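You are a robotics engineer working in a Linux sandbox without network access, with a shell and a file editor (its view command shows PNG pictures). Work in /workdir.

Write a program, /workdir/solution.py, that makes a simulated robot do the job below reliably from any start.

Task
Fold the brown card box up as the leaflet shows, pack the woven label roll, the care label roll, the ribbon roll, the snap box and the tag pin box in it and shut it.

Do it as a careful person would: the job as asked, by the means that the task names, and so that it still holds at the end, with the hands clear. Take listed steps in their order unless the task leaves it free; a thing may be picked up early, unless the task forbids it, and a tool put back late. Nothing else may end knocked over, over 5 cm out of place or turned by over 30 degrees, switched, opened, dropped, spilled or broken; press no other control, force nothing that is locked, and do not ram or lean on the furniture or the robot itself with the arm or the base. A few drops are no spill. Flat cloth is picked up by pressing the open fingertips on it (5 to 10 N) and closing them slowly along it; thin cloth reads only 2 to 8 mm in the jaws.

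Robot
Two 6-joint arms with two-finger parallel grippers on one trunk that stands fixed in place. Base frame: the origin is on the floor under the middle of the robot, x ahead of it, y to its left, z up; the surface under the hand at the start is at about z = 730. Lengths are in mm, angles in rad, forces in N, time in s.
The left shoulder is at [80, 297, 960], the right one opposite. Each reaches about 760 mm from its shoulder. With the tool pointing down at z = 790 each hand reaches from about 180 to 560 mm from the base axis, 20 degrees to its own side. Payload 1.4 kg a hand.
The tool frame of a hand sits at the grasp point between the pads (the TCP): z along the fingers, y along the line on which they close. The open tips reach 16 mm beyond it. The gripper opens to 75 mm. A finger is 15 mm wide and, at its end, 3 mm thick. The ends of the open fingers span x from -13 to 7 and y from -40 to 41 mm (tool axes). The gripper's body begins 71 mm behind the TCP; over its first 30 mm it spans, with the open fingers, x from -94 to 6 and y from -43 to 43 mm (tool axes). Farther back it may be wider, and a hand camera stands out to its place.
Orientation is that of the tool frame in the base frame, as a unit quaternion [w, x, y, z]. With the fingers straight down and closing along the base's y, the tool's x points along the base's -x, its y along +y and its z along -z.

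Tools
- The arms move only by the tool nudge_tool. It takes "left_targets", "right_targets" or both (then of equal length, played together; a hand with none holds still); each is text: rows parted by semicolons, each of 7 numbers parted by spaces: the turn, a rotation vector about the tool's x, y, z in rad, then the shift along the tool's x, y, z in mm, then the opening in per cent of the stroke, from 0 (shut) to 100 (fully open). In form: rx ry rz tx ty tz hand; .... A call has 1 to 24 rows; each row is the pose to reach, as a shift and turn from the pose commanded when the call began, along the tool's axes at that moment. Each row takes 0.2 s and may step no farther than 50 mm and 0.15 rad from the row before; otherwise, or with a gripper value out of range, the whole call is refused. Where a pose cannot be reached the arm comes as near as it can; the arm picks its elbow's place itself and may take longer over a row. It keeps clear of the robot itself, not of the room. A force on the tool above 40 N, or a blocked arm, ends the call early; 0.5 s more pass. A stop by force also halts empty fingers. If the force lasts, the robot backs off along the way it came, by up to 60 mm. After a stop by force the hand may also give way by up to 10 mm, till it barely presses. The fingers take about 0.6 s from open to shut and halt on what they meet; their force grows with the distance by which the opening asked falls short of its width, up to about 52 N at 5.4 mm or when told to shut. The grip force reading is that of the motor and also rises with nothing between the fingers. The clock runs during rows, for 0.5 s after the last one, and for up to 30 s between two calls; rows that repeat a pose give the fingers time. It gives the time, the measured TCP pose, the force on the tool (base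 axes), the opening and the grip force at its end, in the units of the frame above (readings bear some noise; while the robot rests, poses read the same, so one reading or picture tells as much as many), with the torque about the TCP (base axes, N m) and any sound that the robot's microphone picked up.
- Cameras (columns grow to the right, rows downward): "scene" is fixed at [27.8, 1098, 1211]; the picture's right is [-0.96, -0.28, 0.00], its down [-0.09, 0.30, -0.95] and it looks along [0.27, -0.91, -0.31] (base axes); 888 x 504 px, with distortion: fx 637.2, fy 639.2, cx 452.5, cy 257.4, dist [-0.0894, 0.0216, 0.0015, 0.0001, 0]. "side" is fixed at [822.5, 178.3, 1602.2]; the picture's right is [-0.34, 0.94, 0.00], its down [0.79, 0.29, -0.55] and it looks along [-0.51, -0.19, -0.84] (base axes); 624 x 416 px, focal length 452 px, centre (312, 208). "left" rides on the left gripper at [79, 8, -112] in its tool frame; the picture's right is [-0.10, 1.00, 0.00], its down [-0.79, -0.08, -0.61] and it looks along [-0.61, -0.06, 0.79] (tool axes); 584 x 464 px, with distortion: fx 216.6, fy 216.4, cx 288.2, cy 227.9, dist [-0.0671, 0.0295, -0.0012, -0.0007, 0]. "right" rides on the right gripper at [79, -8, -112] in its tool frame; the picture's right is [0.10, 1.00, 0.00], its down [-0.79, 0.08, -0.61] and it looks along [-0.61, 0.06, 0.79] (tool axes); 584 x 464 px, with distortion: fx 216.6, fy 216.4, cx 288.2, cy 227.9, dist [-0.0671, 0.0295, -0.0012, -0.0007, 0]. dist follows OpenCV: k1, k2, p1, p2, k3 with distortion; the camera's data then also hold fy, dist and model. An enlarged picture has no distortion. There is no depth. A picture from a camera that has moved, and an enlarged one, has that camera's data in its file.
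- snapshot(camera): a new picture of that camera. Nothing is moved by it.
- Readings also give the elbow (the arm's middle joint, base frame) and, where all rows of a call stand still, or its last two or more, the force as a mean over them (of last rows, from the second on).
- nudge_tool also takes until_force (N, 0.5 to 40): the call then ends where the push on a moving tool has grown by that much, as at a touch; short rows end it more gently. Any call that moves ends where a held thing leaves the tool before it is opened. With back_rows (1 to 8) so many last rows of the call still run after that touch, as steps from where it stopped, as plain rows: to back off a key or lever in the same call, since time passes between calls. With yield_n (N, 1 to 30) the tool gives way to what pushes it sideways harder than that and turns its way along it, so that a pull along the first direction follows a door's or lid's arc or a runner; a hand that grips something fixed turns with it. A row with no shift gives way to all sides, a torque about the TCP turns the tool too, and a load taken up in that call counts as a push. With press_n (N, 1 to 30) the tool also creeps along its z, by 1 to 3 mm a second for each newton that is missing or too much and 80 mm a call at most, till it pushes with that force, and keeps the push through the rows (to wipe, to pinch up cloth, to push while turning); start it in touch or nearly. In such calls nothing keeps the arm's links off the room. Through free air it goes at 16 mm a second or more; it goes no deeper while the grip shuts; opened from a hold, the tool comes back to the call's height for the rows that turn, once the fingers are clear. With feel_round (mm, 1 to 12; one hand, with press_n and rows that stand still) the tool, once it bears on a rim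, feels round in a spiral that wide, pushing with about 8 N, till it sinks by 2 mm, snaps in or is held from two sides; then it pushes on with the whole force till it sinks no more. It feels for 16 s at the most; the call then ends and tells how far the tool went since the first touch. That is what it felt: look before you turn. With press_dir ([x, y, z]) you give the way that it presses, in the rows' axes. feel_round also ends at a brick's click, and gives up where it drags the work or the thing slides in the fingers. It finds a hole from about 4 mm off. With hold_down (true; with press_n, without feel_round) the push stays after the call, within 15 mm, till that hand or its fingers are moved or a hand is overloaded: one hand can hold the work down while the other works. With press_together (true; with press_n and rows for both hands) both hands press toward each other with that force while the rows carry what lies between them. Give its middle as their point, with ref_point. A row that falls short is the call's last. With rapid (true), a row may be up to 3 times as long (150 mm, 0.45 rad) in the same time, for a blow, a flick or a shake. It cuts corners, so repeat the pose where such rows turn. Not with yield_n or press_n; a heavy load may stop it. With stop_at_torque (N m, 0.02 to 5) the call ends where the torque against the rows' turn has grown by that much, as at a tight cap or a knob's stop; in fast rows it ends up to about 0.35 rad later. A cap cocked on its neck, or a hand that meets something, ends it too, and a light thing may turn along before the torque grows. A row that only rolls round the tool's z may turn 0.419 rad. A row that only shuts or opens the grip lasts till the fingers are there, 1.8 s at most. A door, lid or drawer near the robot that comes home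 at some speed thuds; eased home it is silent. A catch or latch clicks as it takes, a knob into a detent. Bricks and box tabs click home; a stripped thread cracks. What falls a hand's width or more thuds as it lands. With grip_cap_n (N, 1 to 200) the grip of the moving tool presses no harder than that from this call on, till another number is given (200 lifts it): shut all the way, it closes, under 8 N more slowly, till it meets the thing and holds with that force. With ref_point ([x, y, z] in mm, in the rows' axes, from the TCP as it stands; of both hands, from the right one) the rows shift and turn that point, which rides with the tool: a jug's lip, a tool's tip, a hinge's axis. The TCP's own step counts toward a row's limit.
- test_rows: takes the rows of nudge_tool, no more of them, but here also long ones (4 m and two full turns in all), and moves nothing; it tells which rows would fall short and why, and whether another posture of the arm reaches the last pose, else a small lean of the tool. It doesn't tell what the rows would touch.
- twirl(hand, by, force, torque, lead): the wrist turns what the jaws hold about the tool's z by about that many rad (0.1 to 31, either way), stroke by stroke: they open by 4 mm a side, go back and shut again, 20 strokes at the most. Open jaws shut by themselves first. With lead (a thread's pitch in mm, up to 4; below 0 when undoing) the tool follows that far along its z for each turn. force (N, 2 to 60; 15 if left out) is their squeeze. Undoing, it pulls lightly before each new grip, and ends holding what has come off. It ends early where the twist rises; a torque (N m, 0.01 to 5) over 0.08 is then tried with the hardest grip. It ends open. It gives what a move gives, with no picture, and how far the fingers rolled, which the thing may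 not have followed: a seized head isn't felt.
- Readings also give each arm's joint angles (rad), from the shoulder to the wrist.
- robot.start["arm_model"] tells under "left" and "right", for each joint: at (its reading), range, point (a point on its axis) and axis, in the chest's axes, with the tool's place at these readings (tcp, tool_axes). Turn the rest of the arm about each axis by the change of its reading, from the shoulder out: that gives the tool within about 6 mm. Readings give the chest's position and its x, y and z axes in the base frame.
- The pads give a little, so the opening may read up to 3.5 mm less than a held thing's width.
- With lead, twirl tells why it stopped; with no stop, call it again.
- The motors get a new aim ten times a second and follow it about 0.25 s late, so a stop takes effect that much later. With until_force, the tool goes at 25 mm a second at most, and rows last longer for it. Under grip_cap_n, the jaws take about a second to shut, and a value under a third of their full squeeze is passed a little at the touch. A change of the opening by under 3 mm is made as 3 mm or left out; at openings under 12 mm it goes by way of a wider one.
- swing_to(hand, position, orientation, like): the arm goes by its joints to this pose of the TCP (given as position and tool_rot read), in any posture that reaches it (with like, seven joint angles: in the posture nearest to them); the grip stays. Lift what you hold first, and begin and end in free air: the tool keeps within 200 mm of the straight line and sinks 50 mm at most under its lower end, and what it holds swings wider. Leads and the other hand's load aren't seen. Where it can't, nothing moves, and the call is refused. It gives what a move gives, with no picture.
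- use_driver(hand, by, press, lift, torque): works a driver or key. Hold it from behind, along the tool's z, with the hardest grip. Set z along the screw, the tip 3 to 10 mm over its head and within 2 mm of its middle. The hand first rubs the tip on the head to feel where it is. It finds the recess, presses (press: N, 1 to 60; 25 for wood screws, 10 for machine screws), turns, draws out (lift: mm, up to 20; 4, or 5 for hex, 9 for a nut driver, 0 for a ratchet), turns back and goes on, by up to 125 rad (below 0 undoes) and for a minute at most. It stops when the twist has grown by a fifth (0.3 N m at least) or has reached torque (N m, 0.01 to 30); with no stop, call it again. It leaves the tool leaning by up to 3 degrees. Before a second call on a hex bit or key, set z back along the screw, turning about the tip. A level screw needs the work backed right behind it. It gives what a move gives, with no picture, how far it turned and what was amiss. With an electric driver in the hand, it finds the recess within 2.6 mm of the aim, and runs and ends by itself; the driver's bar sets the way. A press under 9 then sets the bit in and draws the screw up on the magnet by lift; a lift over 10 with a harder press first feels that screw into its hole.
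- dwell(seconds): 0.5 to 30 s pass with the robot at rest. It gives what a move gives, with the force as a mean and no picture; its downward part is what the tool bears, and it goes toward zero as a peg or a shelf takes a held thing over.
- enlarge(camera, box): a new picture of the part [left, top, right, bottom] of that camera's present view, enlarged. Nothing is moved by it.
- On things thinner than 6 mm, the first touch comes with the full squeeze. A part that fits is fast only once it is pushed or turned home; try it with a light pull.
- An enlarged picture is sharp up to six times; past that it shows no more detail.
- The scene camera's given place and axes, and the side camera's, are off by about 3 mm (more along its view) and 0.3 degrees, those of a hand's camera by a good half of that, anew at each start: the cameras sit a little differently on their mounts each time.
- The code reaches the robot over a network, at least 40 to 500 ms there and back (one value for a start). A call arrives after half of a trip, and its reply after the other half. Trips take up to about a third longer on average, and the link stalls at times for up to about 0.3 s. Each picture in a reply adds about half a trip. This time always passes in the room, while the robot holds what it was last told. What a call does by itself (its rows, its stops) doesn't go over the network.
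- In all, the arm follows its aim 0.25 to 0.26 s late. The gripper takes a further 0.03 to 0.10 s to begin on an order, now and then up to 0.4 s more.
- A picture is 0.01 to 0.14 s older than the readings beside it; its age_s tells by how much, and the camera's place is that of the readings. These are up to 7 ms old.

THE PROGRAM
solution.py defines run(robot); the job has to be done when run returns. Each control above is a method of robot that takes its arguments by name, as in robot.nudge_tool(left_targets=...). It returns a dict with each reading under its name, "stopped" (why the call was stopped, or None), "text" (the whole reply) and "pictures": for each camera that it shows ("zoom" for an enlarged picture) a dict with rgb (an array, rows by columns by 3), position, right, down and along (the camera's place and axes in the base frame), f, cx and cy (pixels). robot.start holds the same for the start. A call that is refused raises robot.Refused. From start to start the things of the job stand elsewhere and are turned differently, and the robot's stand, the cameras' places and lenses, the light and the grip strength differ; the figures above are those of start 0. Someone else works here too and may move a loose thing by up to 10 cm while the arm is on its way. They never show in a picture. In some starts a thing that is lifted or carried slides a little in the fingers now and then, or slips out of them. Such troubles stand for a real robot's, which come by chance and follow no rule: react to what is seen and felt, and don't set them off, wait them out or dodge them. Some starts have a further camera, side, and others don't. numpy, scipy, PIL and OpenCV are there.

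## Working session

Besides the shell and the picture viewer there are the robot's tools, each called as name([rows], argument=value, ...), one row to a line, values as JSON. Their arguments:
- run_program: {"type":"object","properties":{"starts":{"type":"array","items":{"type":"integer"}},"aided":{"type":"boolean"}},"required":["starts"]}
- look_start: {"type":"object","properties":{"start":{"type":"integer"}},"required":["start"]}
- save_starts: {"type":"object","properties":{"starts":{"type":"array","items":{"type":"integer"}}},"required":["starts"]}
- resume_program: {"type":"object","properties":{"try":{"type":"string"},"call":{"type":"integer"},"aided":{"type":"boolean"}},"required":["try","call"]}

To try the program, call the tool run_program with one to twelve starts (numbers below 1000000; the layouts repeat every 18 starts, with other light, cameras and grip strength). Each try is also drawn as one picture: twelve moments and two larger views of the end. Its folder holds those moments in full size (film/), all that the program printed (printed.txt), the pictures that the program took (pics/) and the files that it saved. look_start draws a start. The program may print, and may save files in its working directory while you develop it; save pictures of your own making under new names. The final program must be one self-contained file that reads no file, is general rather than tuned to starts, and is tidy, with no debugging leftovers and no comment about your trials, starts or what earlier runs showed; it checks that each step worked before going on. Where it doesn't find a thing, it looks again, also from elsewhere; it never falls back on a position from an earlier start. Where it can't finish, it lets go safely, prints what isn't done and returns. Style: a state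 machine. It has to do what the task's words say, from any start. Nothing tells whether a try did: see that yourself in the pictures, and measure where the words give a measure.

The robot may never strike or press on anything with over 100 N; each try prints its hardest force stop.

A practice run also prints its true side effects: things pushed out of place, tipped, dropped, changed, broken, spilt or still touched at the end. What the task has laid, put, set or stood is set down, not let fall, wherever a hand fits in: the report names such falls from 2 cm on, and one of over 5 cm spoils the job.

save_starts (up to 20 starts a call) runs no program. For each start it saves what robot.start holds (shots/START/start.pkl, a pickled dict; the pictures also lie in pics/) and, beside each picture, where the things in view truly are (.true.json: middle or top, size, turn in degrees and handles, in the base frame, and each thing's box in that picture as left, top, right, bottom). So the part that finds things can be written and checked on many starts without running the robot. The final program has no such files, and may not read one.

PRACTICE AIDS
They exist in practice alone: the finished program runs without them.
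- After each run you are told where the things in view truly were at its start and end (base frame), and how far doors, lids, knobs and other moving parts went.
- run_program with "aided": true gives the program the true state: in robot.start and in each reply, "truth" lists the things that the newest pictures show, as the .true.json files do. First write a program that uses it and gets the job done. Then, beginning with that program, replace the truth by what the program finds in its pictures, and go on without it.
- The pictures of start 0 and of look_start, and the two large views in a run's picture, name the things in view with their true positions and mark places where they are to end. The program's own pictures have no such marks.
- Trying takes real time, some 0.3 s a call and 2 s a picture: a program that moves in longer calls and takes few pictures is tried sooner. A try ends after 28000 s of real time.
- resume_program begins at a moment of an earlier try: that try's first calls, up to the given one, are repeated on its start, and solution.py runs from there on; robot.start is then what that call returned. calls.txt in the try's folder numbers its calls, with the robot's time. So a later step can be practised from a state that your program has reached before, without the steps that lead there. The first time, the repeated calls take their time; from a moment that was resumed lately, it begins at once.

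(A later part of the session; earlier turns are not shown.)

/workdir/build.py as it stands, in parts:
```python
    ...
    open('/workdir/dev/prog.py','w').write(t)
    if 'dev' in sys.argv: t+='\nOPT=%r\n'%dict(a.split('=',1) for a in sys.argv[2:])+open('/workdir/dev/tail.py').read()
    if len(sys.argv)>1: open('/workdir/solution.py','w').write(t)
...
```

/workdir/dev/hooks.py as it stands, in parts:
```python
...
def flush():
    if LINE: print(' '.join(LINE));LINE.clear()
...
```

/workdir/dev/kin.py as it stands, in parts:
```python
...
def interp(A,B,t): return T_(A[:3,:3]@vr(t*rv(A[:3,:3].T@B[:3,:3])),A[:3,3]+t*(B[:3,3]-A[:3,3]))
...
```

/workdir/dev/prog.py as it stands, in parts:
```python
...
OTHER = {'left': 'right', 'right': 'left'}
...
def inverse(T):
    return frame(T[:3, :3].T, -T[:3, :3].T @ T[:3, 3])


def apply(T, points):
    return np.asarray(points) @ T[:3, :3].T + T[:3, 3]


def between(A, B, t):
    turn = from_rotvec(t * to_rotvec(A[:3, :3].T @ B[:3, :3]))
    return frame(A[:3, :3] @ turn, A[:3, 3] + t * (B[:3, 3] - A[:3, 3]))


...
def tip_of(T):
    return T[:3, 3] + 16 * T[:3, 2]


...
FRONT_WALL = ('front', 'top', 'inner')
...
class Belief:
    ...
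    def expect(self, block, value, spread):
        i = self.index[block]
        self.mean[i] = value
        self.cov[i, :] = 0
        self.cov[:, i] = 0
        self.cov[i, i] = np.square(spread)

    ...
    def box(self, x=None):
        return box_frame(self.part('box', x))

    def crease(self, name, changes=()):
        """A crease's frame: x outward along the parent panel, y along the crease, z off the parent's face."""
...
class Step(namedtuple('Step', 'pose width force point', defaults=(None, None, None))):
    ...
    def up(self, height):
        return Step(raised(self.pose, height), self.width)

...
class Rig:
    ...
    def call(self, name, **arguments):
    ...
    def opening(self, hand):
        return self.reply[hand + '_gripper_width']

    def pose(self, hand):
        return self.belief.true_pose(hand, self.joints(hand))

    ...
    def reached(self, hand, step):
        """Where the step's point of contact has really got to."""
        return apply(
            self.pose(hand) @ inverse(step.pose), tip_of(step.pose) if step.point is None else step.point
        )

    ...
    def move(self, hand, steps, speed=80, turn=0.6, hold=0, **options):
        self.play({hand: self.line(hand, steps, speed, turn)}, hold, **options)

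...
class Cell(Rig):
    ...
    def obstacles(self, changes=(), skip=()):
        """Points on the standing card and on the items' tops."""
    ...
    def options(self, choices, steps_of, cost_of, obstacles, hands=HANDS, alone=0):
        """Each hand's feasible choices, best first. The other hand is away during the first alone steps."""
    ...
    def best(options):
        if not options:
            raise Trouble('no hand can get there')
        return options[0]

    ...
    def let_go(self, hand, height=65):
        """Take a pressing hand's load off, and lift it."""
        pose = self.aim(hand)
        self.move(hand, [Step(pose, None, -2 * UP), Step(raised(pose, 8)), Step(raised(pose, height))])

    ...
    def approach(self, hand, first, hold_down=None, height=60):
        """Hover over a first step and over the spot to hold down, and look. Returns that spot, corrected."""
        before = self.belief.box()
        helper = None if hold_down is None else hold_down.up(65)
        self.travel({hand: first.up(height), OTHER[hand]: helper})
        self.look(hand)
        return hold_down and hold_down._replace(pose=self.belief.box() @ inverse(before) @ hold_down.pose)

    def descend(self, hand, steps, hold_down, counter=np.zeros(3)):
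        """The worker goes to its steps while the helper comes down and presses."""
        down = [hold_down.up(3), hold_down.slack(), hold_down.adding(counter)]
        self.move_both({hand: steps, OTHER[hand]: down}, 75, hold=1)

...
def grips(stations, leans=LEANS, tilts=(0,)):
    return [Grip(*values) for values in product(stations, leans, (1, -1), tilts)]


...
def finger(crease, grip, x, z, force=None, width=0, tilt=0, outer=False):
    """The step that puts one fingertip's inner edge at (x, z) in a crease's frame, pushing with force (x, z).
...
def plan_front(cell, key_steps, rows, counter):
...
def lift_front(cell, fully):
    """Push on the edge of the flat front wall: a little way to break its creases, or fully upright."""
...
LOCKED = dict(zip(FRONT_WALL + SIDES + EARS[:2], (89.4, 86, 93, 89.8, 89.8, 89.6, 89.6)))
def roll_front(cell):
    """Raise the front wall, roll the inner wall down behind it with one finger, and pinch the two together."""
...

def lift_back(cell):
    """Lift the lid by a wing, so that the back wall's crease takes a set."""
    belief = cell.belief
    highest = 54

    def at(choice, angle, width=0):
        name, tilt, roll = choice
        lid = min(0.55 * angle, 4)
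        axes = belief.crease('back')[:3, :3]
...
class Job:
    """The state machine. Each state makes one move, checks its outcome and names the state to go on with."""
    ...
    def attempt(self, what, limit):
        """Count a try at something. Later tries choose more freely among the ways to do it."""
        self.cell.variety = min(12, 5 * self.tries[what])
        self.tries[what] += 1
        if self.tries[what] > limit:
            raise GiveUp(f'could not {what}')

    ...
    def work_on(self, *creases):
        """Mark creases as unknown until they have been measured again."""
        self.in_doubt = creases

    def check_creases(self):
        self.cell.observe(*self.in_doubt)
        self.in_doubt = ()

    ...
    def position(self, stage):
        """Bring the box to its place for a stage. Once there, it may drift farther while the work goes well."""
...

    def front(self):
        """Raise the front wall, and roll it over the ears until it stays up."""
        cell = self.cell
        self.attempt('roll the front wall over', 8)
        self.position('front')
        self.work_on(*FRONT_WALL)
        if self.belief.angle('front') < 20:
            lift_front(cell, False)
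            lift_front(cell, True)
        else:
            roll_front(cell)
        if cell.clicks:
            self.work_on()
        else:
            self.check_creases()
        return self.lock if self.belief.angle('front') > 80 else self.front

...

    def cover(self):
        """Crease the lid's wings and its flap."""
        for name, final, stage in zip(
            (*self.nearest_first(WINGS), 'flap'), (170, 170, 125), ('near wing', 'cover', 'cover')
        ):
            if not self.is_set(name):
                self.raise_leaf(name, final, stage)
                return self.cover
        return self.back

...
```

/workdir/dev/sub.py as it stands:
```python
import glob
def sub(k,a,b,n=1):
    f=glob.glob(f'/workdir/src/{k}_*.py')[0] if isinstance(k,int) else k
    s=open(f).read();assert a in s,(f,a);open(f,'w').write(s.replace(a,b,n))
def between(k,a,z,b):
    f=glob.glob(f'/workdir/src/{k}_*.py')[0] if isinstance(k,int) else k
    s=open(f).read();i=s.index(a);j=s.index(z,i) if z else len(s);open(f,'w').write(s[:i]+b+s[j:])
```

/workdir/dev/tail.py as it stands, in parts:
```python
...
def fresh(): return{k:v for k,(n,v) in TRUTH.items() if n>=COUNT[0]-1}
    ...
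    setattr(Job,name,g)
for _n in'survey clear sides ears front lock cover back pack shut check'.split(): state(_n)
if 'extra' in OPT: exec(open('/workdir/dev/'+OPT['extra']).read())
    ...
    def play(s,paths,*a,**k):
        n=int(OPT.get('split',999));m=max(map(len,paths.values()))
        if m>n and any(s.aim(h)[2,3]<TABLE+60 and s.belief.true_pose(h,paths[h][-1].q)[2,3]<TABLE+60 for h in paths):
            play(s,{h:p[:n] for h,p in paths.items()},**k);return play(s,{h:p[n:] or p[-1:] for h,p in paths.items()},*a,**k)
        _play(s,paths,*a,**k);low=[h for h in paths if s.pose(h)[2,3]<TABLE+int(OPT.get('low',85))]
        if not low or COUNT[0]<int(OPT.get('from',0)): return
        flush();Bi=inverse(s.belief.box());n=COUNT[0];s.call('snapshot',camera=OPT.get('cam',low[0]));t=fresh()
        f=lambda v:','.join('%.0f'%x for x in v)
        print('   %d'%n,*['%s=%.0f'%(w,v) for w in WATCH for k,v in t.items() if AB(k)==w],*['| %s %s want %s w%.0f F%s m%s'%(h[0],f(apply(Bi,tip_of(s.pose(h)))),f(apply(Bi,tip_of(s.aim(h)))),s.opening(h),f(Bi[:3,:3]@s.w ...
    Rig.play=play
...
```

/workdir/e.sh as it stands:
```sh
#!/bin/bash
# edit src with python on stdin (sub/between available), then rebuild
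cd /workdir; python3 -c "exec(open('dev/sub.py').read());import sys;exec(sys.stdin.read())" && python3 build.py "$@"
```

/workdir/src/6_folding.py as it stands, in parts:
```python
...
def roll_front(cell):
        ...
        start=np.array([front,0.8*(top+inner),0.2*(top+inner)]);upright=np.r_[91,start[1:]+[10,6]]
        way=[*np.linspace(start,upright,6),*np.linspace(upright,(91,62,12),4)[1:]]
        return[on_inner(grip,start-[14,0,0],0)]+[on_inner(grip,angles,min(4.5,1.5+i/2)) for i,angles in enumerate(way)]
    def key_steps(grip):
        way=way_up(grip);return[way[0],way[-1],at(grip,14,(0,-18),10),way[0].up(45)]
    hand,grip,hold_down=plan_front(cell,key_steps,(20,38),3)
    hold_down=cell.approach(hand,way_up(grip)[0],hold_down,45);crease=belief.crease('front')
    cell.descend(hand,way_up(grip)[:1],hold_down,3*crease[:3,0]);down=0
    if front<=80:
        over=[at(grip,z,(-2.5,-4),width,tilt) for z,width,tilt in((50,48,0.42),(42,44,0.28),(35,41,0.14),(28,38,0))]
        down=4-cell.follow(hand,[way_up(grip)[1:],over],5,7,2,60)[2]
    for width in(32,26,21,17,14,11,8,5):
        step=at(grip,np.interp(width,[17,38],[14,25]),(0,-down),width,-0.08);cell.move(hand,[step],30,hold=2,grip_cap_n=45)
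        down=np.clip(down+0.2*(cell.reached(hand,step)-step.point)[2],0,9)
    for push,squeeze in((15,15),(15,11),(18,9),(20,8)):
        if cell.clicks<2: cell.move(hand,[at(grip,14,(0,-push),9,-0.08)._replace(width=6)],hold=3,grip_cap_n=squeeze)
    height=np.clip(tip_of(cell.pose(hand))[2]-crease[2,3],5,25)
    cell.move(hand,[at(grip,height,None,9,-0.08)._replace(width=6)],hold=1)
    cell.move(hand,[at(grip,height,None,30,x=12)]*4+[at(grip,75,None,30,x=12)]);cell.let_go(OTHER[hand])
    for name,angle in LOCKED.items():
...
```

resume_program(try="088_start8", call=124, aided=true)

```text
start 8: the program ran to its end; ended at 372 s after 99 calls; force stops 1, the hardest at 46 N; side effects: none; picture: runs/089_start8/film.png
truly, at the start (base frame, mm): brown card box middle [393.0, 201.0, 731.0], turned 152.0 degrees; woven label roll middle [548.0, -100.0, 739.0], turned -9.0 degrees; brown card box inside top [392.0, 200.0, 733.0], turned 152.0 degrees; care label roll middle [549.0, 33.0, 740.0], turned 64.0 degrees; ribbon roll middle [640.0, 119.0, 738.0], turned -74.0 degrees; snap box middle [622.0, 363.0, 740.0], turned -149.0 degrees; tag pin box middle [557.0, 140.0, 740.0], turned 65.0 degrees; brown card box right front ear middle [330.0, 337.0, 731.0], turned to -0.0 degrees (shut 90.0, open 0.0); brown card box front wall middle [434.0, 280.0, 731.0], turned to -0.0 degrees (shut 90.0, open 0.0); brown card box wall top middle [446.0, 303.0, 731.0], turned to -0.0 degrees (shut 90.0, open 0.0); brown card box inner wall middle [458.0, 326.0, 731.0], turned to 0.0 degrees (shut 90.0, open 0.0); brown card box right side middle [287.0, 256.0, 731.0], turned to 0.0 degrees (shut 90.0, open 0.0); brown card box lid flap middle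 [276.0, -23.0, 731.0], turned to 0.0 degrees (shut 90.0, open 0.0); small square tray middle [320.0, 510.0, 741.0], turned -90.0 degrees; brown card box right back ear middle [246.0, 177.0, 731.0], turned to 0.0 degrees (shut 90.0, open 0.0); brown card box left front ear middle [541.0, 227.0, 731.0], turned to -0.0 degrees (shut 90.0, open 0.0)
truly, at the end (base frame, mm): brown card box middle [377.0, 27.0, 731.0], turned -176.0 degrees; woven label roll middle [544.0, -283.0, 739.0], turned -9.0 degrees; brown card box inside top [377.0, 26.0, 733.0], turned -176.0 degrees; care label roll middle [576.0, -200.0, 740.0], turned 34.0 degrees; ribbon roll middle [640.0, 119.0, 738.0], turned -74.0 degrees; snap box middle [622.0, 363.0, 740.0], turned -149.0 degrees; tag pin box middle [608.0, 275.0, 740.0], turned 90.0 degrees; brown card box inner wall middle [373.0, 88.0, 804.0], turned to 1.5 degrees (shut 90.0, open 0.0); brown card box wall top middle [373.0, 97.0, 780.0], turned to 24.3 degrees (shut 90.0, open 0.0); brown card box back wall middle [382.0, -62.0, 732.0], turned to 0.1 degrees (shut 90.0, open 0.0); brown card box front wall middle [373.0, 96.0, 754.0], turned to 84.7 degrees (shut 90.0, open 0.0); brown card box lid middle [388.0, -145.0, 732.0], turned to -0.2 degrees (shut 90.0, open 0.0); brown card box right back ear middle [264.0, -68.0, 732.0], turned to 0.4 degrees (shut 90.0, open 0.0); brown card box right side middle [258.0, 20.0, 732.0], turned to 0.1 degrees (shut 90.0, open 0.0); brown card box left back ear middle [501.0, -54.0, 732.0], turned to 0.4 degrees (shut 90.0, open 0.0); brown card box right lid wing middle [279.0, -155.0, 732.0], turned to 0.4 degrees (shut 90.0, open 0.0)
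truly, parts that move: brown card box right front ear turns from 90 (shut) to 0 (open) degrees: -0 at the start, -0 to 0.1 on the way, 0.1 at the end; brown card box front wall turns from 90 (shut) to 0 (open) degrees: -0 at the start, -0.1 to 142.6 on the way, 84.7 at the end; brown card box wall top turns from 90 (shut) to 0 (open) degrees: -0 at the start, -0.1 to 46.7 on the way, 24.3 at the end; brown card box inner wall turns from 90 (shut) to 0 (open) degrees: 0 at the start, -1.3 to 13.9 on the way, 1.5 at the end; brown card box right side turns from 90 (shut) to 0 (open) degrees: 0 at the start, 0 to 0.5 on the way, 0.1 at the end; brown card box lid flap turns from 90 (shut) to 0 (open) degrees: 0 at the start, 0 to 0.2 on the way, 0.2 at the end; brown card box right back ear turns from 90 (shut) to 0 (open) degrees: 0 at the start, 0 to 0.4 on the way, 0.4 at the end; brown card box left front ear turns from 90 (shut) to 0 (open) degrees: -0 at the start, -0 to 0.2 on the way, 0.2 at the end
```

```bash
cd /workdir && head -3 runs/088_start8/calls.txt | cut -c1-150; wc -l runs/088_start8/calls.txt; cat runs/089_start8/printed.txt | cut -c1-150 | head -60
```

```text
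1 0.3 s snapshot
2 0.9 s snapshot
3 1.5 s snapshot
434 runs/088_start8/calls.txt
[315]
> roll_front L s25 (-15,0,1,0) R s25 ([374 -19 749 z 0.2 0.2],3.3) gap39 STOP@316 stopped in row 6 (left hand): the force 
front: stopped: stopped in row 6 (left hand): the force on the tool passed its limit at 46 N (the readings are from after the stop); the commanded pos
> withdraw
   317 front=0 top=-0 inner=0 rs=0 rfe=0 | l 101,-31,2 want 103,-31,2 w54 F0,0,0 m-1,3,4
   319 front=0 top=-0 inner=0 rs=0 rfe=0 | l 99,-29,85 want 101,-26,92 w54 F0,0,0 m0,-1,-2
  @326  0.60 378,23,184  rs=91/0 ls=86/0 rbe=98/0 lbe=90/0 front=-0/0 top=-0/-0 inner=3/0
[326]
> lift_front False L s25 (0,0,1,0) R s25 ([377 -9 749 z 0.2 0.2],3.3) gap56
   327 front=0 top=-0 inner=0 rs=0 ls=0 rfe=0 lfe=0 | l 1,-141,61 want 0,-141,64 w60 F0,0,0 m-0,-0,2
   329 front=0 top=-0 inner=0 rs=0 ls=0 rfe=0 lfe=0 | l 1,-141,61 want 0,-141,64 w60 F0,0,0 m-1,-1,2
LOOK@331 True (0.576,0.576) [ 1.4 -3.2 -0.2]
   332 front=0 top=-0 inner=0 rs=0 ls=0 rfe=0 lfe=0 | l 3,-141,1 want 0,-141,4 w60 F0,0,-2 m-1,-2,4
   334 front=0 top=-0 inner=0 rs=0 ls=0 rfe=0 lfe=0 | l 3,-129,2 want 0,-132,4 w60 F0,5,-2 m3,-8,0
   336 front=14 top=19 inner=14 rs=0 ls=0 rfe=0 | l 2,-114,49 want 0,-122,42 w60 F-0,8,1 m1,-8,0
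   338 front=-0 top=3 inner=-1 rs=0 ls=0 | l -2,-143,65 want 0,-146,64 w60 F0,0,0 m0,1,-2
   340 front=-0 top=3 inner=-1 rs=0 ls=0 rfe=0 lfe=0 | r -2,29,68 want 0,30,66 w0 F0,0,0 m-0,1,-2
> lift_front True L s25 (0,0,1,0) R s20 ([377 -29 747 z 0.2 0.5],6.65) gap32
   342 front=-0 top=3 inner=-1 rs=0 rfe=0 | l 1,-138,66 want 0,-141,64 w60 F0,0,0 m3,-2,1
   344 front=-0 top=3 inner=-1 rs=0 rfe=0 | l 1,-137,66 want 0,-141,64 w60 F0,0,0 m3,-3,0
LOOK@346 True (0.561,0.561) [ 1.6 -3.  -0.2]
   347 front=0 top=3 inner=-1 rs=0 rfe=0 | l 5,-138,1 want 0,-141,4 w60 F0,0,-2 m0,0,5
   349 front=0 top=4 inner=-1 rs=0 rfe=0 | l 5,-130,2 want 0,-132,4 w60 F-0,5,-2 m2,-7,1
   351 front=46 top=18 inner=11 rs=0 ls=0 | l 4,-82,79 want 0,-86,73 w60 F-0,5,1 m1,-6,3
   353 front=82 top=14 inner=7 rs=0 ls=0 | l 2,-36,88 want 0,-49,84 w60 F-0,5,0 m4,-4,0
   355 front=83 top=13 inner=6 rs=0 ls=0 | l 1,-37,88 want 0,-49,84 w60 F-1,3,-1 m4,-4,2
   357 front=84 top=12 inner=5 rs=0 ls=0 | l -2,-37,83 want 0,-35,85 w60 F-1,1,-2 m4,-3,1
   359 front=84 top=12 inner=5 rs=0 ls=0 | l -2,-36,83 want 0,-35,85 w60 F-1,1,-2 m3,-4,1
   362 front=47 top=7 inner=1 rs=0 ls=0 | r -3,44,70 want 0,45,66 w0 F0,0,0 m1,1,-2
  @367  0.56 378,24,184  rs=91/0 ls=86/0 rbe=98/0 lbe=90/0 front=49/47 top=2/7 inner=2/1
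[367]
> roll_front L s25 (-15,0,1,0) R s25 ([377 -16 749 z 0.2 0.2],3.3) gap36
   368 front=47 top=7 inner=1 rs=0 ls=0 | l -15,-159,81 want -15,-158,81 w52 F0,0,0 m0,0,2
   370 front=47 top=7 inner=1 rs=0 ls=0 | l -14,-159,81 want -15,-158,81 w52 F0,0,0 m1,-0,1
LOOK@372 True (0.522,0.612) [-2.9 -4.3  1.6]
   373 front=47 top=7 inner=1 rs=0 ls=0 | l -15,-158,35 want -15,-158,36 w52 F0,0,0 m-1,-1,0
   375 front=122 top=10 inner=3 rs=0 lfe=0 | l -15,-52,43 want -15,-51,46 w52 F0,1,-4 m2,-2,2
   377 front=141 top=14 inner=5 rs=0 ls=0 lfe=0 | l -15,-35,34 want -15,-50,28 w37 F0,2,-3 m3,-3,4
   379 front=141 top=14 inner=5 rs=0 ls=0 lfe=0 | l -16,-37,34 want -15,-50,28 w37 F-0,0,-4 m3,-1,6
   381 front=142 top=18 inner=7 rs=0 ls=0 lfe=0 | l -16,-36,31 want -15,-53,23 w32 F0,0,-6 m2,-0,8
   383 front=143 top=27 inner=8 rs=0 ls=0 lfe=0 | l -17,-34,27 want -15,-56,20 w27 F0,0,-8 m0,4,13
   385 front=142 top=40 inner=8 rs=0 ls=0 lfe=0 | l -17,-32,24 want -15,-59,17 w21 F0,0,-9 m2,5,12
   387 front=141 top=43 inner=8 rs=0 ls=0 lfe=0 | l -17,-31,24 want -15,-61,15 w18 F0,0,-9 m0,6,16
   389 front=141 top=46 inner=6 rs=0 ls=0 lfe=0 | l -17,-32,24 want -15,-62,15 w16 F0,0,-9 m0,5,14
   391 front=141 top=47 inner=4 rs=0 ls=0 lfe=0 | l -18,-34,25 want -15,-64,14 w13 F0,0,-9 m1,6,12
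   393 front=141 top=43 inner=2 rs=0 ls=0 lfe=0 | l -18,-34,26 want -15,-65,14 w9 F0,0,-9 m1,7,12
   395 front=142 top=36 inner=2 rs=0 ls=0 lfe=0 | l -18,-34,27 want -15,-67,14 w6 F0,0,-9 m1,6,11
   397 front=142 top=38 inner=2 rs=0 ls=0 lfe=0 | l -18,-34,26 want -15,-65,14 w6 F0,0,-15 m3,2,17
   399 front=142 top=38 inner=2 rs=0 ls=0 lfe=0 | l -18,-34,25 want -15,-65,14 w6 F0,0,-15 m4,2,18
   401 front=142 top=39 inner=2 rs=0 ls=0 lfe=0 | l -17,-34,25 want -15,-65,14 w6 F0,0,-18 m2,2,19
   403 front=142 top=40 inner=2 rs=0 ls=0 lfe=0 | l -17,-34,25 want -15,-65,14 w6 F0,0,-20 m3,2,22
   405 front=128 top=27 inner=2 rs=0 ls=0 lfe=0 | l -18,-44,38 want -15,-65,25 w5 F0,0,0 m0,3,2
   407 front=97 top=25 inner=2 rs=0 ls=0 | l -16,-63,76 want -15,-64,75 w30 F0,0,0 m1,0,-3
   409 front=96 top=25 inner=2 rs=0 ls=0 lfe=0 | r -4,34,70 want 0,38,66 w0 F0,0,0 m-1,1,-2
  @414  0.57 380,20,183 [ 2.6 -6.9 -0.6] rs=91/0 ls=87 rbe=98/0 lbe=90/0 front=61/85 top=55/24 inner=10/2
[414]
stopped at 414
                                                                                                                                                      
```

resume_program(try="088_start8", call=315, aided=true)

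```text
start 8: the program ran to its end; ended at 728 s after 90 calls; force stops 0; side effects: none; picture: runs/090_start8/film.png
truly, at the start (base frame, mm): brown card box middle [393.0, 201.0, 731.0], turned 152.0 degrees; woven label roll middle [548.0, -100.0, 739.0], turned -9.0 degrees; brown card box inside top [392.0, 200.0, 733.0], turned 152.0 degrees; care label roll middle [549.0, 33.0, 740.0], turned 64.0 degrees; ribbon roll middle [640.0, 119.0, 738.0], turned -74.0 degrees; snap box middle [622.0, 363.0, 740.0], turned -149.0 degrees; tag pin box middle [557.0, 140.0, 740.0], turned 65.0 degrees; brown card box right front ear middle [330.0, 337.0, 731.0], turned to -0.0 degrees (shut 90.0, open 0.0); brown card box front wall middle [434.0, 280.0, 731.0], turned to -0.0 degrees (shut 90.0, open 0.0); brown card box wall top middle [446.0, 303.0, 731.0], turned to -0.0 degrees (shut 90.0, open 0.0); brown card box inner wall middle [458.0, 326.0, 731.0], turned to 0.0 degrees (shut 90.0, open 0.0); brown card box right side middle [287.0, 256.0, 731.0], turned to 0.0 degrees (shut 90.0, open 0.0); brown card box lid flap middle [276.0, -23.0, 731.0], turned to 0.0 degrees (shut 90.0, open 0.0); small square tray middle [320.0, 510.0, 741.0], turned -90.0 degrees; brown card box right back ear middle [246.0, 177.0, 731.0], turned to 0.0 degrees (shut 90.0, open 0.0); brown card box left front ear middle [541.0, 227.0, 731.0], turned to -0.0 degrees (shut 90.0, open 0.0)
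truly, at the end (base frame, mm): brown card box middle [371.0, 24.0, 732.0], turned -173.0 degrees; woven label roll middle [544.0, -283.0, 739.0], turned -9.0 degrees; brown card box inside top [371.0, 22.0, 733.0], turned -173.0 degrees; care label roll middle [576.0, -200.0, 740.0], turned 34.0 degrees; ribbon roll middle [640.0, 119.0, 738.0], turned -74.0 degrees; snap box middle [622.0, 363.0, 740.0], turned -149.0 degrees; tag pin box middle [608.0, 275.0, 740.0], turned 90.0 degrees; brown card box wall top middle [363.0, 87.0, 778.0], turned to 70.5 degrees (shut 90.0, open 0.0); brown card box right back ear middle [308.0, -45.0, 753.0], turned to 96.8 degrees (shut 90.0, open 0.0); brown card box back wall middle [382.0, -65.0, 732.0], turned to 0.0 degrees (shut 90.0, open 0.0); brown card box left back ear middle [449.0, -31.0, 754.0], turned to 89.4 degrees (shut 90.0, open 0.0); brown card box front wall middle [363.0, 90.0, 754.0], turned to 89.6 degrees (shut 90.0, open 0.0); brown card box inner wall middle [364.0, 82.0, 757.0], turned to 106.5 degrees (shut 90.0, open 0.0); brown card box lid middle [392.0, -148.0, 732.0], turned to -0.1 degrees (shut 90.0, open 0.0); brown card box right side middle [276.0, 12.0, 754.0], turned to 91.5 degrees (shut 90.0, open 0.0); brown card box right front ear middle [296.0, 78.0, 753.0], turned to 89.6 degrees (shut 90.0, open 0.0)
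truly, parts that move: brown card box right front ear turns from 90 (shut) to 0 (open) degrees: -0 at the start, -41 to 165.3 on the way, 89.6 at the end; brown card box front wall turns from 90 (shut) to 0 (open) degrees: -0 at the start, -0.1 to 90.9 on the way, 89.6 at the end; brown card box wall top turns from 90 (shut) to 0 (open) degrees: -0 at the start, -0.1 to 99.2 on the way, 70.5 at the end; brown card box inner wall turns from 90 (shut) to 0 (open) degrees: 0 at the start, -0.7 to 110.7 on the way, 106.5 at the end; brown card box right side turns from 90 (shut) to 0 (open) degrees: 0 at the start, 0 to 92.3 on the way, 91.5 at the end; brown card box lid flap turns from 90 (shut) to 0 (open) degrees: 0 at the start, 0 to 0.2 on the way, 0.2 at the end; brown card box right back ear turns from 90 (shut) to 0 (open) degrees: 0 at the start, -41.1 to 172 on the way, 96.8 at the end; brown card box left front ear turns from 90 (shut) to 0 (open) degrees: -0 at the start, -12.6 to 165.1 on the way, 89.6 at the end
```

```bash
cd /workdir && cat runs/090_start8/printed.txt | cut -c1-150 | head -60
```

```text
[315]
> roll_front L s25 (-15,0,1,0) R s25 ([374 -19 749 z 0.2 0.2],3.3) gap39
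   316 front=47 top=6 inner=1 rs=90 ls=85 rfe=93 | l -17,-162,80 want -15,-159,81 w52 F0,0,0 m-3,-0,-1
   318 front=47 top=6 inner=1 rs=90 ls=85 rfe=93 | l -17,-161,80 want -15,-159,81 w52 F0,0,0 m-4,1,-1
   321 front=47 top=6 inner=1 rs=90 ls=85 lfe=93 | l -17,-160,35 want -15,-159,36 w52 F0,0,0 m0,-0,2
   323 front=91 top=59 inner=13 rs=90 rfe=98 lfe=96 | l -17,-50,45 want -15,-51,46 w52 F0,1,-4 m2,-3,4
   325 front=91 top=96 inner=13 ls=91 rfe=96 lfe=96 | l -16,-47,33 want -15,-50,28 w38 F0,2,-3 m3,-5,6
   327 front=91 top=97 inner=13 ls=92 rfe=96 lfe=96 | l -16,-48,32 want -15,-50,28 w38 F0,2,-5 m2,-5,7
   329 front=91 top=97 inner=23 ls=92 rfe=95 lfe=95 | l -16,-51,30 want -15,-53,23 w33 F0,0,-6 m2,-2,10
   331 front=91 top=99 inner=44 ls=92 rfe=93 lfe=93 | l -18,-57,24 want -15,-56,20 w27 F0,0,-7 m-1,0,10
STOP@333 stopped in row 3 (left hand): the held t
   334 front=91 top=98 inner=57 ls=92 rfe=92 lfe=92 | l -18,-59,21 want -15,-59,17 w21 F0,0,-8 m-2,2,15
   336 front=91 top=96 inner=59 ls=92 rfe=92 lfe=92 | l -18,-60,20 want -15,-61,15 w20 F0,0,-9 m-1,2,16
   338 front=91 top=89 inner=69 ls=91 rfe=93 lfe=93 | l -18,-61,20 want -15,-62,15 w18 F0,0,-9 m-1,-0,14
   340 front=91 top=81 inner=82 ls=91 rfe=93 lfe=93 | l -18,-61,21 want -15,-64,14 w16 F0,0,-9 m-2,1,11
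   342 front=91 top=73 inner=96 ls=91 rfe=92 lfe=92 | l -18,-62,21 want -15,-65,14 w14 F0,0,-9 m0,-1,12
   344 front=90 top=69 inner=111 rs=92 rfe=90 lfe=90 | l -18,-64,21 want -15,-67,14 w9 F0,0,-9 m-2,1,11
   346 front=90 top=70 inner=110 rs=92 rfe=90 lfe=90 | l -16,-64,20 want -15,-65,14 w9 F0,0,-15 m2,-2,17
   348 front=90 top=70 inner=110 rs=92 rfe=90 lfe=90 | l -16,-64,20 want -15,-65,14 w9 F0,0,-15 m1,-3,17
   350 front=90 top=70 inner=110 rs=92 rfe=90 lfe=90 | l -16,-64,20 want -15,-65,14 w9 F0,0,-18 m3,-3,20
   352 front=90 top=70 inner=110 rs=92 rfe=90 lfe=90 | l -16,-64,20 want -15,-65,14 w9 F0,0,-20 m2,-3,22
   354 front=90 top=71 inner=110 rs=92 rfe=90 lfe=90 | l -17,-64,23 want -15,-65,20 w9 F0,0,0 m1,-2,-2
   356 front=90 top=70 inner=108 rs=92 rfe=90 lfe=90 | l -18,-64,74 want -15,-64,75 w30 F0,0,0 m-0,0,-1
   358 front=90 top=70 inner=108 rs=92 rfe=90 lfe=90 | r -2,38,66 want 0,38,66 w0 F0,0,0 m1,1,-2
  @365  0.91 374,21,187  front=89/90 top=53/70 inner=100/108
[365]
> seat_front 0 L s25 (0,0,1,0)
   366 front=90 top=70 inner=108 rs=92 ls=91 rfe=90 lfe=90 | l 3,-61,91 want 0,-63,92 w1 F0,0,0 m-1,-0,2
   368 front=90 top=70 inner=108 rs=92 ls=91 rfe=90 lfe=90 | l 3,-61,91 want 0,-63,92 w1 F0,0,0 m1,0,2
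   371 front=90 top=70 inner=108 rs=92 ls=91 rfe=90 lfe=90 | l 3,-61,54 want 0,-63,54 w1 F0,0,0 m0,-0,1
   373 front=90 top=70 inner=108 rs=92 ls=91 rfe=90 lfe=90 | l -4,-66,54 want -3,-65,54 w1 F0,0,0 m4,-2,1
   375 front=90 top=70 inner=107 rs=92 ls=91 rfe=90 lfe=90 | l -5,-67,45 want -3,-65,47 w1 F0,0,-20 m1,2,20
> seat_front -45 L s25 (-45,0,1,0)
   378 front=90 top=70 inner=107 rs=92 ls=91 rfe=90 lfe=90 | l -44,-68,86 want -45,-63,92 w1 F0,0,0 m3,-3,-1
   380 front=90 top=70 inner=107 rs=92 ls=91 rfe=90 lfe=90 | l -47,-66,88 want -45,-63,92 w1 F0,0,0 m4,-2,-1
   383 front=90 top=70 inner=107 rs=92 ls=91 rfe=90 lfe=90 | l -47,-65,51 want -45,-63,54 w1 F0,0,0 m1,-0,1
   385 front=90 top=70 inner=107 rs=92 ls=91 rfe=90 lfe=90 | l -44,-61,54 want -43,-62,56 w1 F0,0,0 m-3,2,-2
   387 front=90 top=71 inner=107 rs=92 ls=91 rfe=90 lfe=90 | l -44,-62,45 want -43,-62,49 w1 F0,0,-20 m1,-1,19
> seat_front 45 L s25 (45,0,1,0)
   390 front=90 top=70 inner=107 rs=92 ls=91 rfe=90 lfe=90 | l 47,-68,92 want 45,-63,92 w1 F0,0,0 m-3,2,-0
   392 front=90 top=70 inner=107 rs=92 ls=91 rfe=90 lfe=90 | l 43,-64,92 want 45,-63,92 w1 F0,0,0 m-2,2,-0
   395 front=90 top=70 inner=107 rs=92 ls=91 rfe=90 lfe=90 | l 45,-63,52 want 45,-63,54 w1 F0,0,0 m-0,0,0
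   397 front=90 top=70 inner=107 rs=92 ls=91 rfe=90 lfe=90 | l 46,-63,53 want 45,-63,55 w1 F0,0,0 m-1,2,-1
   399 front=90 top=71 inner=106 rs=92 ls=91 rfe=90 lfe=90 | l 45,-63,46 want 45,-63,48 w1 F0,0,-20 m-1,-1,20
  @405  0.99 373,22,187  ls=90 rfe=90 front=88/90 top=86/70 inner=93/106
[405]
stopped at 405
                                                                                                                                                      
```

```bash
cd /workdir && cat dev/x_prise.py | head -30; grep -n "grip_force\|grip force" -r src dev/*.py | head; sed -n 340,358p runs/090_start8/calls.txt; ls runs/090_start8 | head -20
```

```text
# zoom on the worker's point of contact after each low row
ZN=[0]
def zoom(s,cam,point,half=22):
    p=s.snapshot(cam);c=s.belief.camera(p);loc=apply(inverse(c),point);px=p.project(loc[None])[0];r=half*(216 if cam in HANDS else 637)/loc[2]
    z=s.call('enlarge',camera=cam,box=[int(px[0]-r),int(px[1]-r*.75),int(px[0]+r),int(px[1]+r*.75)])['pictures']['zoom']['rgb']
_mv=Rig.move
def move(s,hand,steps,*a,**k):
    if not(INP[0] and steps[-1].force is not None and steps[-1].force[2]<-20): return _mv(s,hand,steps,*a,**k)
    for st in (steps if len(steps)==4 else [None]):
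        _mv(s,hand,[st] if st else steps,*a,**k);T=s.pose(hand);w=s.opening(hand)
        for side in(1,-1): zoom(s,hand,apply(T,[0,side*w/2,14]),14);ZN[0]+=1
        note('g%.0f'%s.reply[hand+'_grip_force'],[v[1] for k,v in TRUTH.items() if k=='right side'])
Rig.move=move
dev/x_prise.py:12:        note('g%.0f'%s.reply[hand+'_grip_force'],[v[1] for k,v in TRUTH.items() if k=='right side'])
dev/xp.py:47:    print(tag,{k:v for k,v in t.items() if k not in old or np.abs(np.subtract(v,old[k])).max()>.4},padtip(g,h,1).round(1),padtip(g,h,-1).round(1),r[h+'_contact_force'],r[h+'_gripper_width'],r[h+'_grip_force'])
340 646.1 s nudge_tool
341 646.5 s snapshot
342 648.1 s nudge_tool
343 648.5 s snapshot
344 650.2 s nudge_tool
345 650.6 s snapshot
346 652.4 s nudge_tool
347 652.8 s snapshot
348 654.6 s nudge_tool
349 655.1 s snapshot
350 657.0 s nudge_tool
351 657.4 s snapshot
352 659.3 s nudge_tool
353 659.7 s snapshot
354 661.6 s nudge_tool
355 662.0 s snapshot
356 664.7 s nudge_tool
357 665.1 s snapshot
358 667.8 s nudge_tool
calls.txt
film
film.png
m0365.pkl
m0405.pkl
offs.npy
pics
printed.txt
s0315.pkl
s0365.pkl
s0405.pkl
solution.py
```

```bash
cd /workdir && cat > dev/x_lock.py <<'EOF'
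def lock(j):
    cell=j.cell;belief=cell.belief;crease=belief.crease('front')
    def at(grip,z,force=None,width=52,tilt=0,x=2.5): return finger(crease,grip,x-width/np.hypot(1,tilt),z,force,width,-tilt)
    hand,grip,hold_down=plan_front(cell,lambda g:[at(g,26,None,40,x=12),at(g,14,(0,-18),10)],(20,38),3)
    hold_down=cell.approach(hand,at(grip,26,None,40,x=12),hold_down,45);crease=belief.crease('front')
    cell.descend(hand,[at(grip,30,None,24,x=9)],hold_down,3*crease[:3,0])
    def show(tag):
        cell.call('snapshot',camera='side');t=fresh();Bi=inverse(belief.box());flush()
        print(tag,*['%.1f'%t.get(k,-1) for k in FRONT_WALL],'sum %.1f'%sum(t.get(k,0) for k in FRONT_WALL),apply(Bi,tip_of(cell.pose(hand))).round(1),'w%.1f g%.1f'%(cell.opening(hand),cell.reply[hand+'_grip_force']),(Bi[:3,:3]@cell.reply[hand+'_contact_force']).round(),cell.clicks)
        if cell.clicks>1: raise Stop
    def go(z,push,cap,w=4,tilt=0,fx=0):
        cell.move(hand,[at(grip,z,(fx,-push),9,tilt)._replace(width=w)],hold=4,grip_cap_n=cap);show(f'z{z} F{push} cap{cap} w{w} fx{fx}')
    show('open')
    go(30,0,12);go(25,12,12);go(20,22,12);go(20,22,9);go(20,22,7);go(20,22,5)
    go(20,0,5,20);go(16,0,45);go(14,22,45);go(14,22,20);go(14,22,10);go(14,22,6);go(14,22,4)
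    go(20,0,5,20);go(30,0,6);go(20,22,6);go(20,22,10);go(20,22,14)
    raise Stop
Job.lock=lock
EOF
python3 build.py dev resume=/workdir/runs/090_start8/s0365.pkl extra=x_lock.py
```

```text
3358 lines; long: [1066, 1194, 2235, 2647, 2939]
```

resume_program(try="090_start8", call=365, aided=true)

```text
start 8: the program ran to its end; ended at 693 s after 11 calls; force stops 0; side effects: trims box is still touched; trims box front is still touched; trims box inner is still touched; picture: runs/091_start8/film.png
truly, at the start (base frame, mm): brown card box middle [393.0, 201.0, 731.0], turned 152.0 degrees; woven label roll middle [548.0, -100.0, 739.0], turned -9.0 degrees; brown card box inside top [392.0, 200.0, 733.0], turned 152.0 degrees; care label roll middle [549.0, 33.0, 740.0], turned 64.0 degrees; ribbon roll middle [640.0, 119.0, 738.0], turned -74.0 degrees; snap box middle [622.0, 363.0, 740.0], turned -149.0 degrees; tag pin box middle [557.0, 140.0, 740.0], turned 65.0 degrees; brown card box right front ear middle [330.0, 337.0, 731.0], turned to -0.0 degrees (shut 90.0, open 0.0); brown card box front wall middle [434.0, 280.0, 731.0], turned to -0.0 degrees (shut 90.0, open 0.0); brown card box wall top middle [446.0, 303.0, 731.0], turned to -0.0 degrees (shut 90.0, open 0.0); brown card box inner wall middle [458.0, 326.0, 731.0], turned to 0.0 degrees (shut 90.0, open 0.0); brown card box right side middle [287.0, 256.0, 731.0], turned to 0.0 degrees (shut 90.0, open 0.0); brown card box lid flap middle [276.0, -23.0, 731.0], turned to 0.0 degrees (shut 90.0, open 0.0); small square tray middle [320.0, 510.0, 741.0], turned -90.0 degrees; brown card box right back ear middle [246.0, 177.0, 731.0], turned to 0.0 degrees (shut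 90.0, open 0.0); brown card box left front ear middle [541.0, 227.0, 731.0], turned to -0.0 degrees (shut 90.0, open 0.0)
truly, at the end (base frame, mm): brown card box middle [371.0, 24.0, 731.0], turned -173.0 degrees; woven label roll middle [544.0, -283.0, 739.0], turned -9.0 degrees; brown card box inside top [371.0, 22.0, 733.0], turned -173.0 degrees; care label roll middle [576.0, -200.0, 740.0], turned 34.0 degrees; ribbon roll middle [640.0, 119.0, 738.0], turned -74.0 degrees; snap box middle [622.0, 363.0, 740.0], turned -149.0 degrees; tag pin box middle [608.0, 275.0, 740.0], turned 90.0 degrees; brown card box inner wall middle [364.0, 84.0, 755.0], turned to 96.2 degrees (shut 90.0, open 0.0); brown card box front wall middle [363.0, 90.0, 754.0], turned to 89.8 degrees (shut 90.0, open 0.0); brown card box wall top middle [363.0, 87.0, 777.0], turned to 84.3 degrees (shut 90.0, open 0.0); brown card box back wall middle [382.0, -65.0, 731.0], turned to 0.2 degrees (shut 90.0, open 0.0); brown card box right back ear middle [308.0, -45.0, 754.0], turned to 96.8 degrees (shut 90.0, open 0.0); brown card box left back ear middle [450.0, -30.0, 754.0], turned to 89.4 degrees (shut 90.0, open 0.0); brown card box right side middle [275.0, 12.0, 754.0], turned to 90.5 degrees (shut 90.0, open 0.0); brown card box left side middle [467.0, 36.0, 754.0], turned to 88.9 degrees (shut 90.0, open 0.0); brown card box lid middle [392.0, -148.0, 732.0], turned to -0.1 degrees (shut 90.0, open 0.0)
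truly, parts that move: brown card box right front ear turns from 90 (shut) to 0 (open) degrees: -0 at the start, -0 to 98.2 on the way, 89.6 at the end; brown card box front wall turns from 90 (shut) to 0 (open) degrees: -0 at the start, -0 to 90.9 on the way, 89.8 at the end; brown card box wall top turns from 90 (shut) to 0 (open) degrees: -0 at the start, -0 to 99.2 on the way, 84.3 at the end; brown card box inner wall turns from 90 (shut) to 0 (open) degrees: 0 at the start, 0 to 110.7 on the way, 96.2 at the end; brown card box right side turns from 90 (shut) to 0 (open) degrees: 0 at the start, 0 to 91.6 on the way, 90.5 at the end; brown card box lid flap turns from 90 (shut) to 0 (open) degrees: 0 at the start, 0 to 0 on the way, 0 at the end; brown card box right back ear turns from 90 (shut) to 0 (open) degrees: 0 at the start, 0 to 96.8 on the way, 96.8 at the end; brown card box left front ear turns from 90 (shut) to 0 (open) degrees: -0 at the start, -0 to 96.4 on the way, 89.6 at the end
```

```bash
cd /workdir && cat runs/091_start8/printed.txt | cut -c1-150 | head -60
```

```text
L s25 (0,0,1,0) R s25 ([376 -19 749 z 0.2 0.2],3.3) gap25
open 89.7 69.9 107.9 sum 267.5 [  1.1 -64.1  25.9] w23.8 g0.0 [0. 0. 2.] 0
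z30 F0 cap12 w4 fx0 89.8 69.5 108.9 sum 268.2 [  0.1 -65.3  26.2] w9.5 g10.8 [-1.  1.  2.] 0
z25 F12 cap12 w4 fx0 89.8 69.5 108.9 sum 268.2 [  0.5 -66.1  24.4] w9.4 g10.6 [ 3. -1. 14.] 0
@375 heard: click, click
z20 F22 cap12 w4 fx0 89.8 84.3 96.2 sum 270.3 [ -1.  -66.6  10.1] w9.5 g11.1 [ 1.  2. 16.] 2
stopped at 376
                                                                                                                                                      
```

```bash
cd /workdir && ./e.sh dev resume=/workdir/runs/088_start8/s0315.pkl trace=front,top,inner,rs,ls,rfe,lfe low=110 from=338 cam=side hands=1 until=cover calls=400 <<'EOF'
between(6,'    for width in(32,26,21,17,14,11,8,5):','def lift_back(cell):','''    for width in(32,26,21,16,11,5):
        step=at(grip,np.interp(width,[17,38],[14,25]),(0,-down),max(width,9),-0.08)._replace(width=width)
        cell.move(hand,[step],30,hold=2,grip_cap_n=45);down=np.clip(down+0.2*(cell.reached(hand,step)-step.point)[2],0,9)
    def release(height):
        here=np.clip(tip_of(cell.pose(hand))[2]-crease[2,3],5,25)
        cell.move(hand,[at(grip,here,None,9)._replace(width=4)],hold=1)
        cell.move(hand,[at(grip,here,None,21,x=8)]*3+[at(grip,height,None,21,x=8)])
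    for squeeze in(12,9,15):
        if cell.clicks: break
        release(31);cell.move(hand,[at(grip,31,None,9)._replace(width=4)],hold=4,grip_cap_n=squeeze)
        cell.move(hand,[at(grip,z,(0,-push),9)._replace(width=4) for z,push in((25,12),(20,22))],hold=3)
    release(80);cell.let_go(OTHER[hand])
    for name,angle in LOCKED.items():
        if cell.clicks or name in FRONT_WALL: belief.expect(name,angle,0.7 if cell.clicks else 4)
def seat_front(cell):
    """Press on top of the locked front wall, so that it is level."""
    def seat(grip): return finger(cell.belief.crease('front'),grip,-4.5,47,(0,-20),2.5)._replace(width=0)
    plan=cell.best(cell.options(grips([0]),lambda grip:[seat(grip),seat(grip).up(45)],grip_cost,cell.obstacles(skip=FRONT_WALL)))
    hand=plan.hand;cell.approach(hand,seat(plan.choice),height=45);press=seat(plan.choice)
    cell.move(hand,[press.up(5)],hold=1);cell.move(hand,[press._replace(force=press.force*part) for part in(0,0.25,0.5,0.75,1)],hold=3)
    cell.let_go(hand)
''')
sub(6,"    if front<=80:\n","    if front<=80:\n        cell.clicks=0\n")
between(8,'    def front(self):','    def cover(self):','''    def front(self):
        """Raise the front wall, and roll it over the ears until its tabs click."""
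        cell=self.cell;self.attempt('lock the front wall',8);self.position('front');self.work_on(*FRONT_WALL)
        if self.belief.angle('front')<20: lift_front(cell,False);lift_front(cell,True)
        else: roll_front(cell)
        if cell.clicks: self.work_on('front');seat_front(cell)
        self.check_creases()
        return self.cover if cell.clicks and self.belief.angle('front')>80 else self.front
''')
sub('/workdir/dev/tail.py',"front lock cover","front cover")
sub('/workdir/dev/tail.py',"w%.0f F%s m%s'","w%.0f g%.0f F%s m%s'")
sub('/workdir/dev/tail.py',"s.opening(h),f(Bi","s.opening(h),s.reply[h+'_grip_force'],f(Bi")
EOF
```

```text
3350 lines; long: [1066, 1194, 2235, 2654, 2946]
```

resume_program(try="088_start8", call=315, aided=true)

```text
start 8: the program ran to its end; ended at 752 s after 91 calls; force stops 0; side effects: none; picture: runs/092_start8/film.png
truly, at the start (base frame, mm): brown card box middle [393.0, 201.0, 731.0], turned 152.0 degrees; woven label roll middle [548.0, -100.0, 739.0], turned -9.0 degrees; brown card box inside top [392.0, 200.0, 733.0], turned 152.0 degrees; care label roll middle [549.0, 33.0, 740.0], turned 64.0 degrees; ribbon roll middle [640.0, 119.0, 738.0], turned -74.0 degrees; snap box middle [622.0, 363.0, 740.0], turned -149.0 degrees; tag pin box middle [557.0, 140.0, 740.0], turned 65.0 degrees; brown card box right front ear middle [330.0, 337.0, 731.0], turned to -0.0 degrees (shut 90.0, open 0.0); brown card box front wall middle [434.0, 280.0, 731.0], turned to -0.0 degrees (shut 90.0, open 0.0); brown card box wall top middle [446.0, 303.0, 731.0], turned to -0.0 degrees (shut 90.0, open 0.0); brown card box inner wall middle [458.0, 326.0, 731.0], turned to 0.0 degrees (shut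 90.0, open 0.0); brown card box right side middle [287.0, 256.0, 731.0], turned to 0.0 degrees (shut 90.0, open 0.0); brown card box lid flap middle [276.0, -23.0, 731.0], turned to 0.0 degrees (shut 90.0, open 0.0); small square tray middle [320.0, 510.0, 741.0], turned -90.0 degrees; brown card box right back ear middle [246.0, 177.0, 731.0], turned to 0.0 degrees (shut 90.0, open 0.0); brown card box left front ear middle [541.0, 227.0, 731.0], turned to -0.0 degrees (shut 90.0, open 0.0)
truly, at the end (base frame, mm): brown card box middle [371.0, 25.0, 731.0], turned -173.0 degrees; woven label roll middle [544.0, -283.0, 739.0], turned -9.0 degrees; brown card box inside top [371.0, 23.0, 733.0], turned -173.0 degrees; care label roll middle [576.0, -200.0, 740.0], turned 34.0 degrees; ribbon roll middle [640.0, 119.0, 738.0], turned -74.0 degrees; snap box middle [622.0, 363.0, 740.0], turned -149.0 degrees; tag pin box middle [608.0, 275.0, 740.0], turned 90.0 degrees; brown card box right back ear middle [307.0, -44.0, 754.0], turned to 96.7 degrees (shut 90.0, open 0.0); brown card box wall top middle [363.0, 88.0, 777.0], turned to 87.5 degrees (shut 90.0, open 0.0); brown card box back wall middle [382.0, -64.0, 732.0], turned to 0.4 degrees (shut 90.0, open 0.0); brown card box left back ear middle [450.0, -30.0, 754.0], turned to 89.3 degrees (shut 90.0, open 0.0); brown card box front wall middle [363.0, 91.0, 754.0], turned to 89.3 degrees (shut 90.0, open 0.0); brown card box inner wall middle [364.0, 84.0, 755.0], turned to 91.6 degrees (shut 90.0, open 0.0); brown card box right side middle [275.0, 13.0, 754.0], turned to 89.8 degrees (shut 90.0, open 0.0); brown card box lid middle [392.0, -147.0, 732.0], turned to -0.5 degrees (shut 90.0, open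 0.0); brown card box right front ear middle [296.0, 79.0, 754.0], turned to 89.6 degrees (shut 90.0, open 0.0)
truly, parts that move: brown card box right front ear turns from 90 (shut) to 0 (open) degrees: -0 at the start, -0 to 98.7 on the way, 89.6 at the end; brown card box front wall turns from 90 (shut) to 0 (open) degrees: -0 at the start, -0 to 90.9 on the way, 89.3 at the end; brown card box wall top turns from 90 (shut) to 0 (open) degrees: -0 at the start, -0 to 99 on the way, 87.5 at the end; brown card box inner wall turns from 90 (shut) to 0 (open) degrees: 0 at the start, 0 to 115.8 on the way, 91.6 at the end; brown card box right side turns from 90 (shut) to 0 (open) degrees: 0 at the start, 0 to 91.7 on the way, 89.8 at the end; brown card box lid flap turns from 90 (shut) to 0 (open) degrees: 0 at the start, 0 to 0 on the way, 0 at the end; brown card box right back ear turns from 90 (shut) to 0 (open) degrees: 0 at the start, 0 to 96.8 on the way, 96.7 at the end; brown card box left front ear turns from 90 (shut) to 0 (open) degrees: -0 at the start, -0 to 96.9 on the way, 89.6 at the end
```

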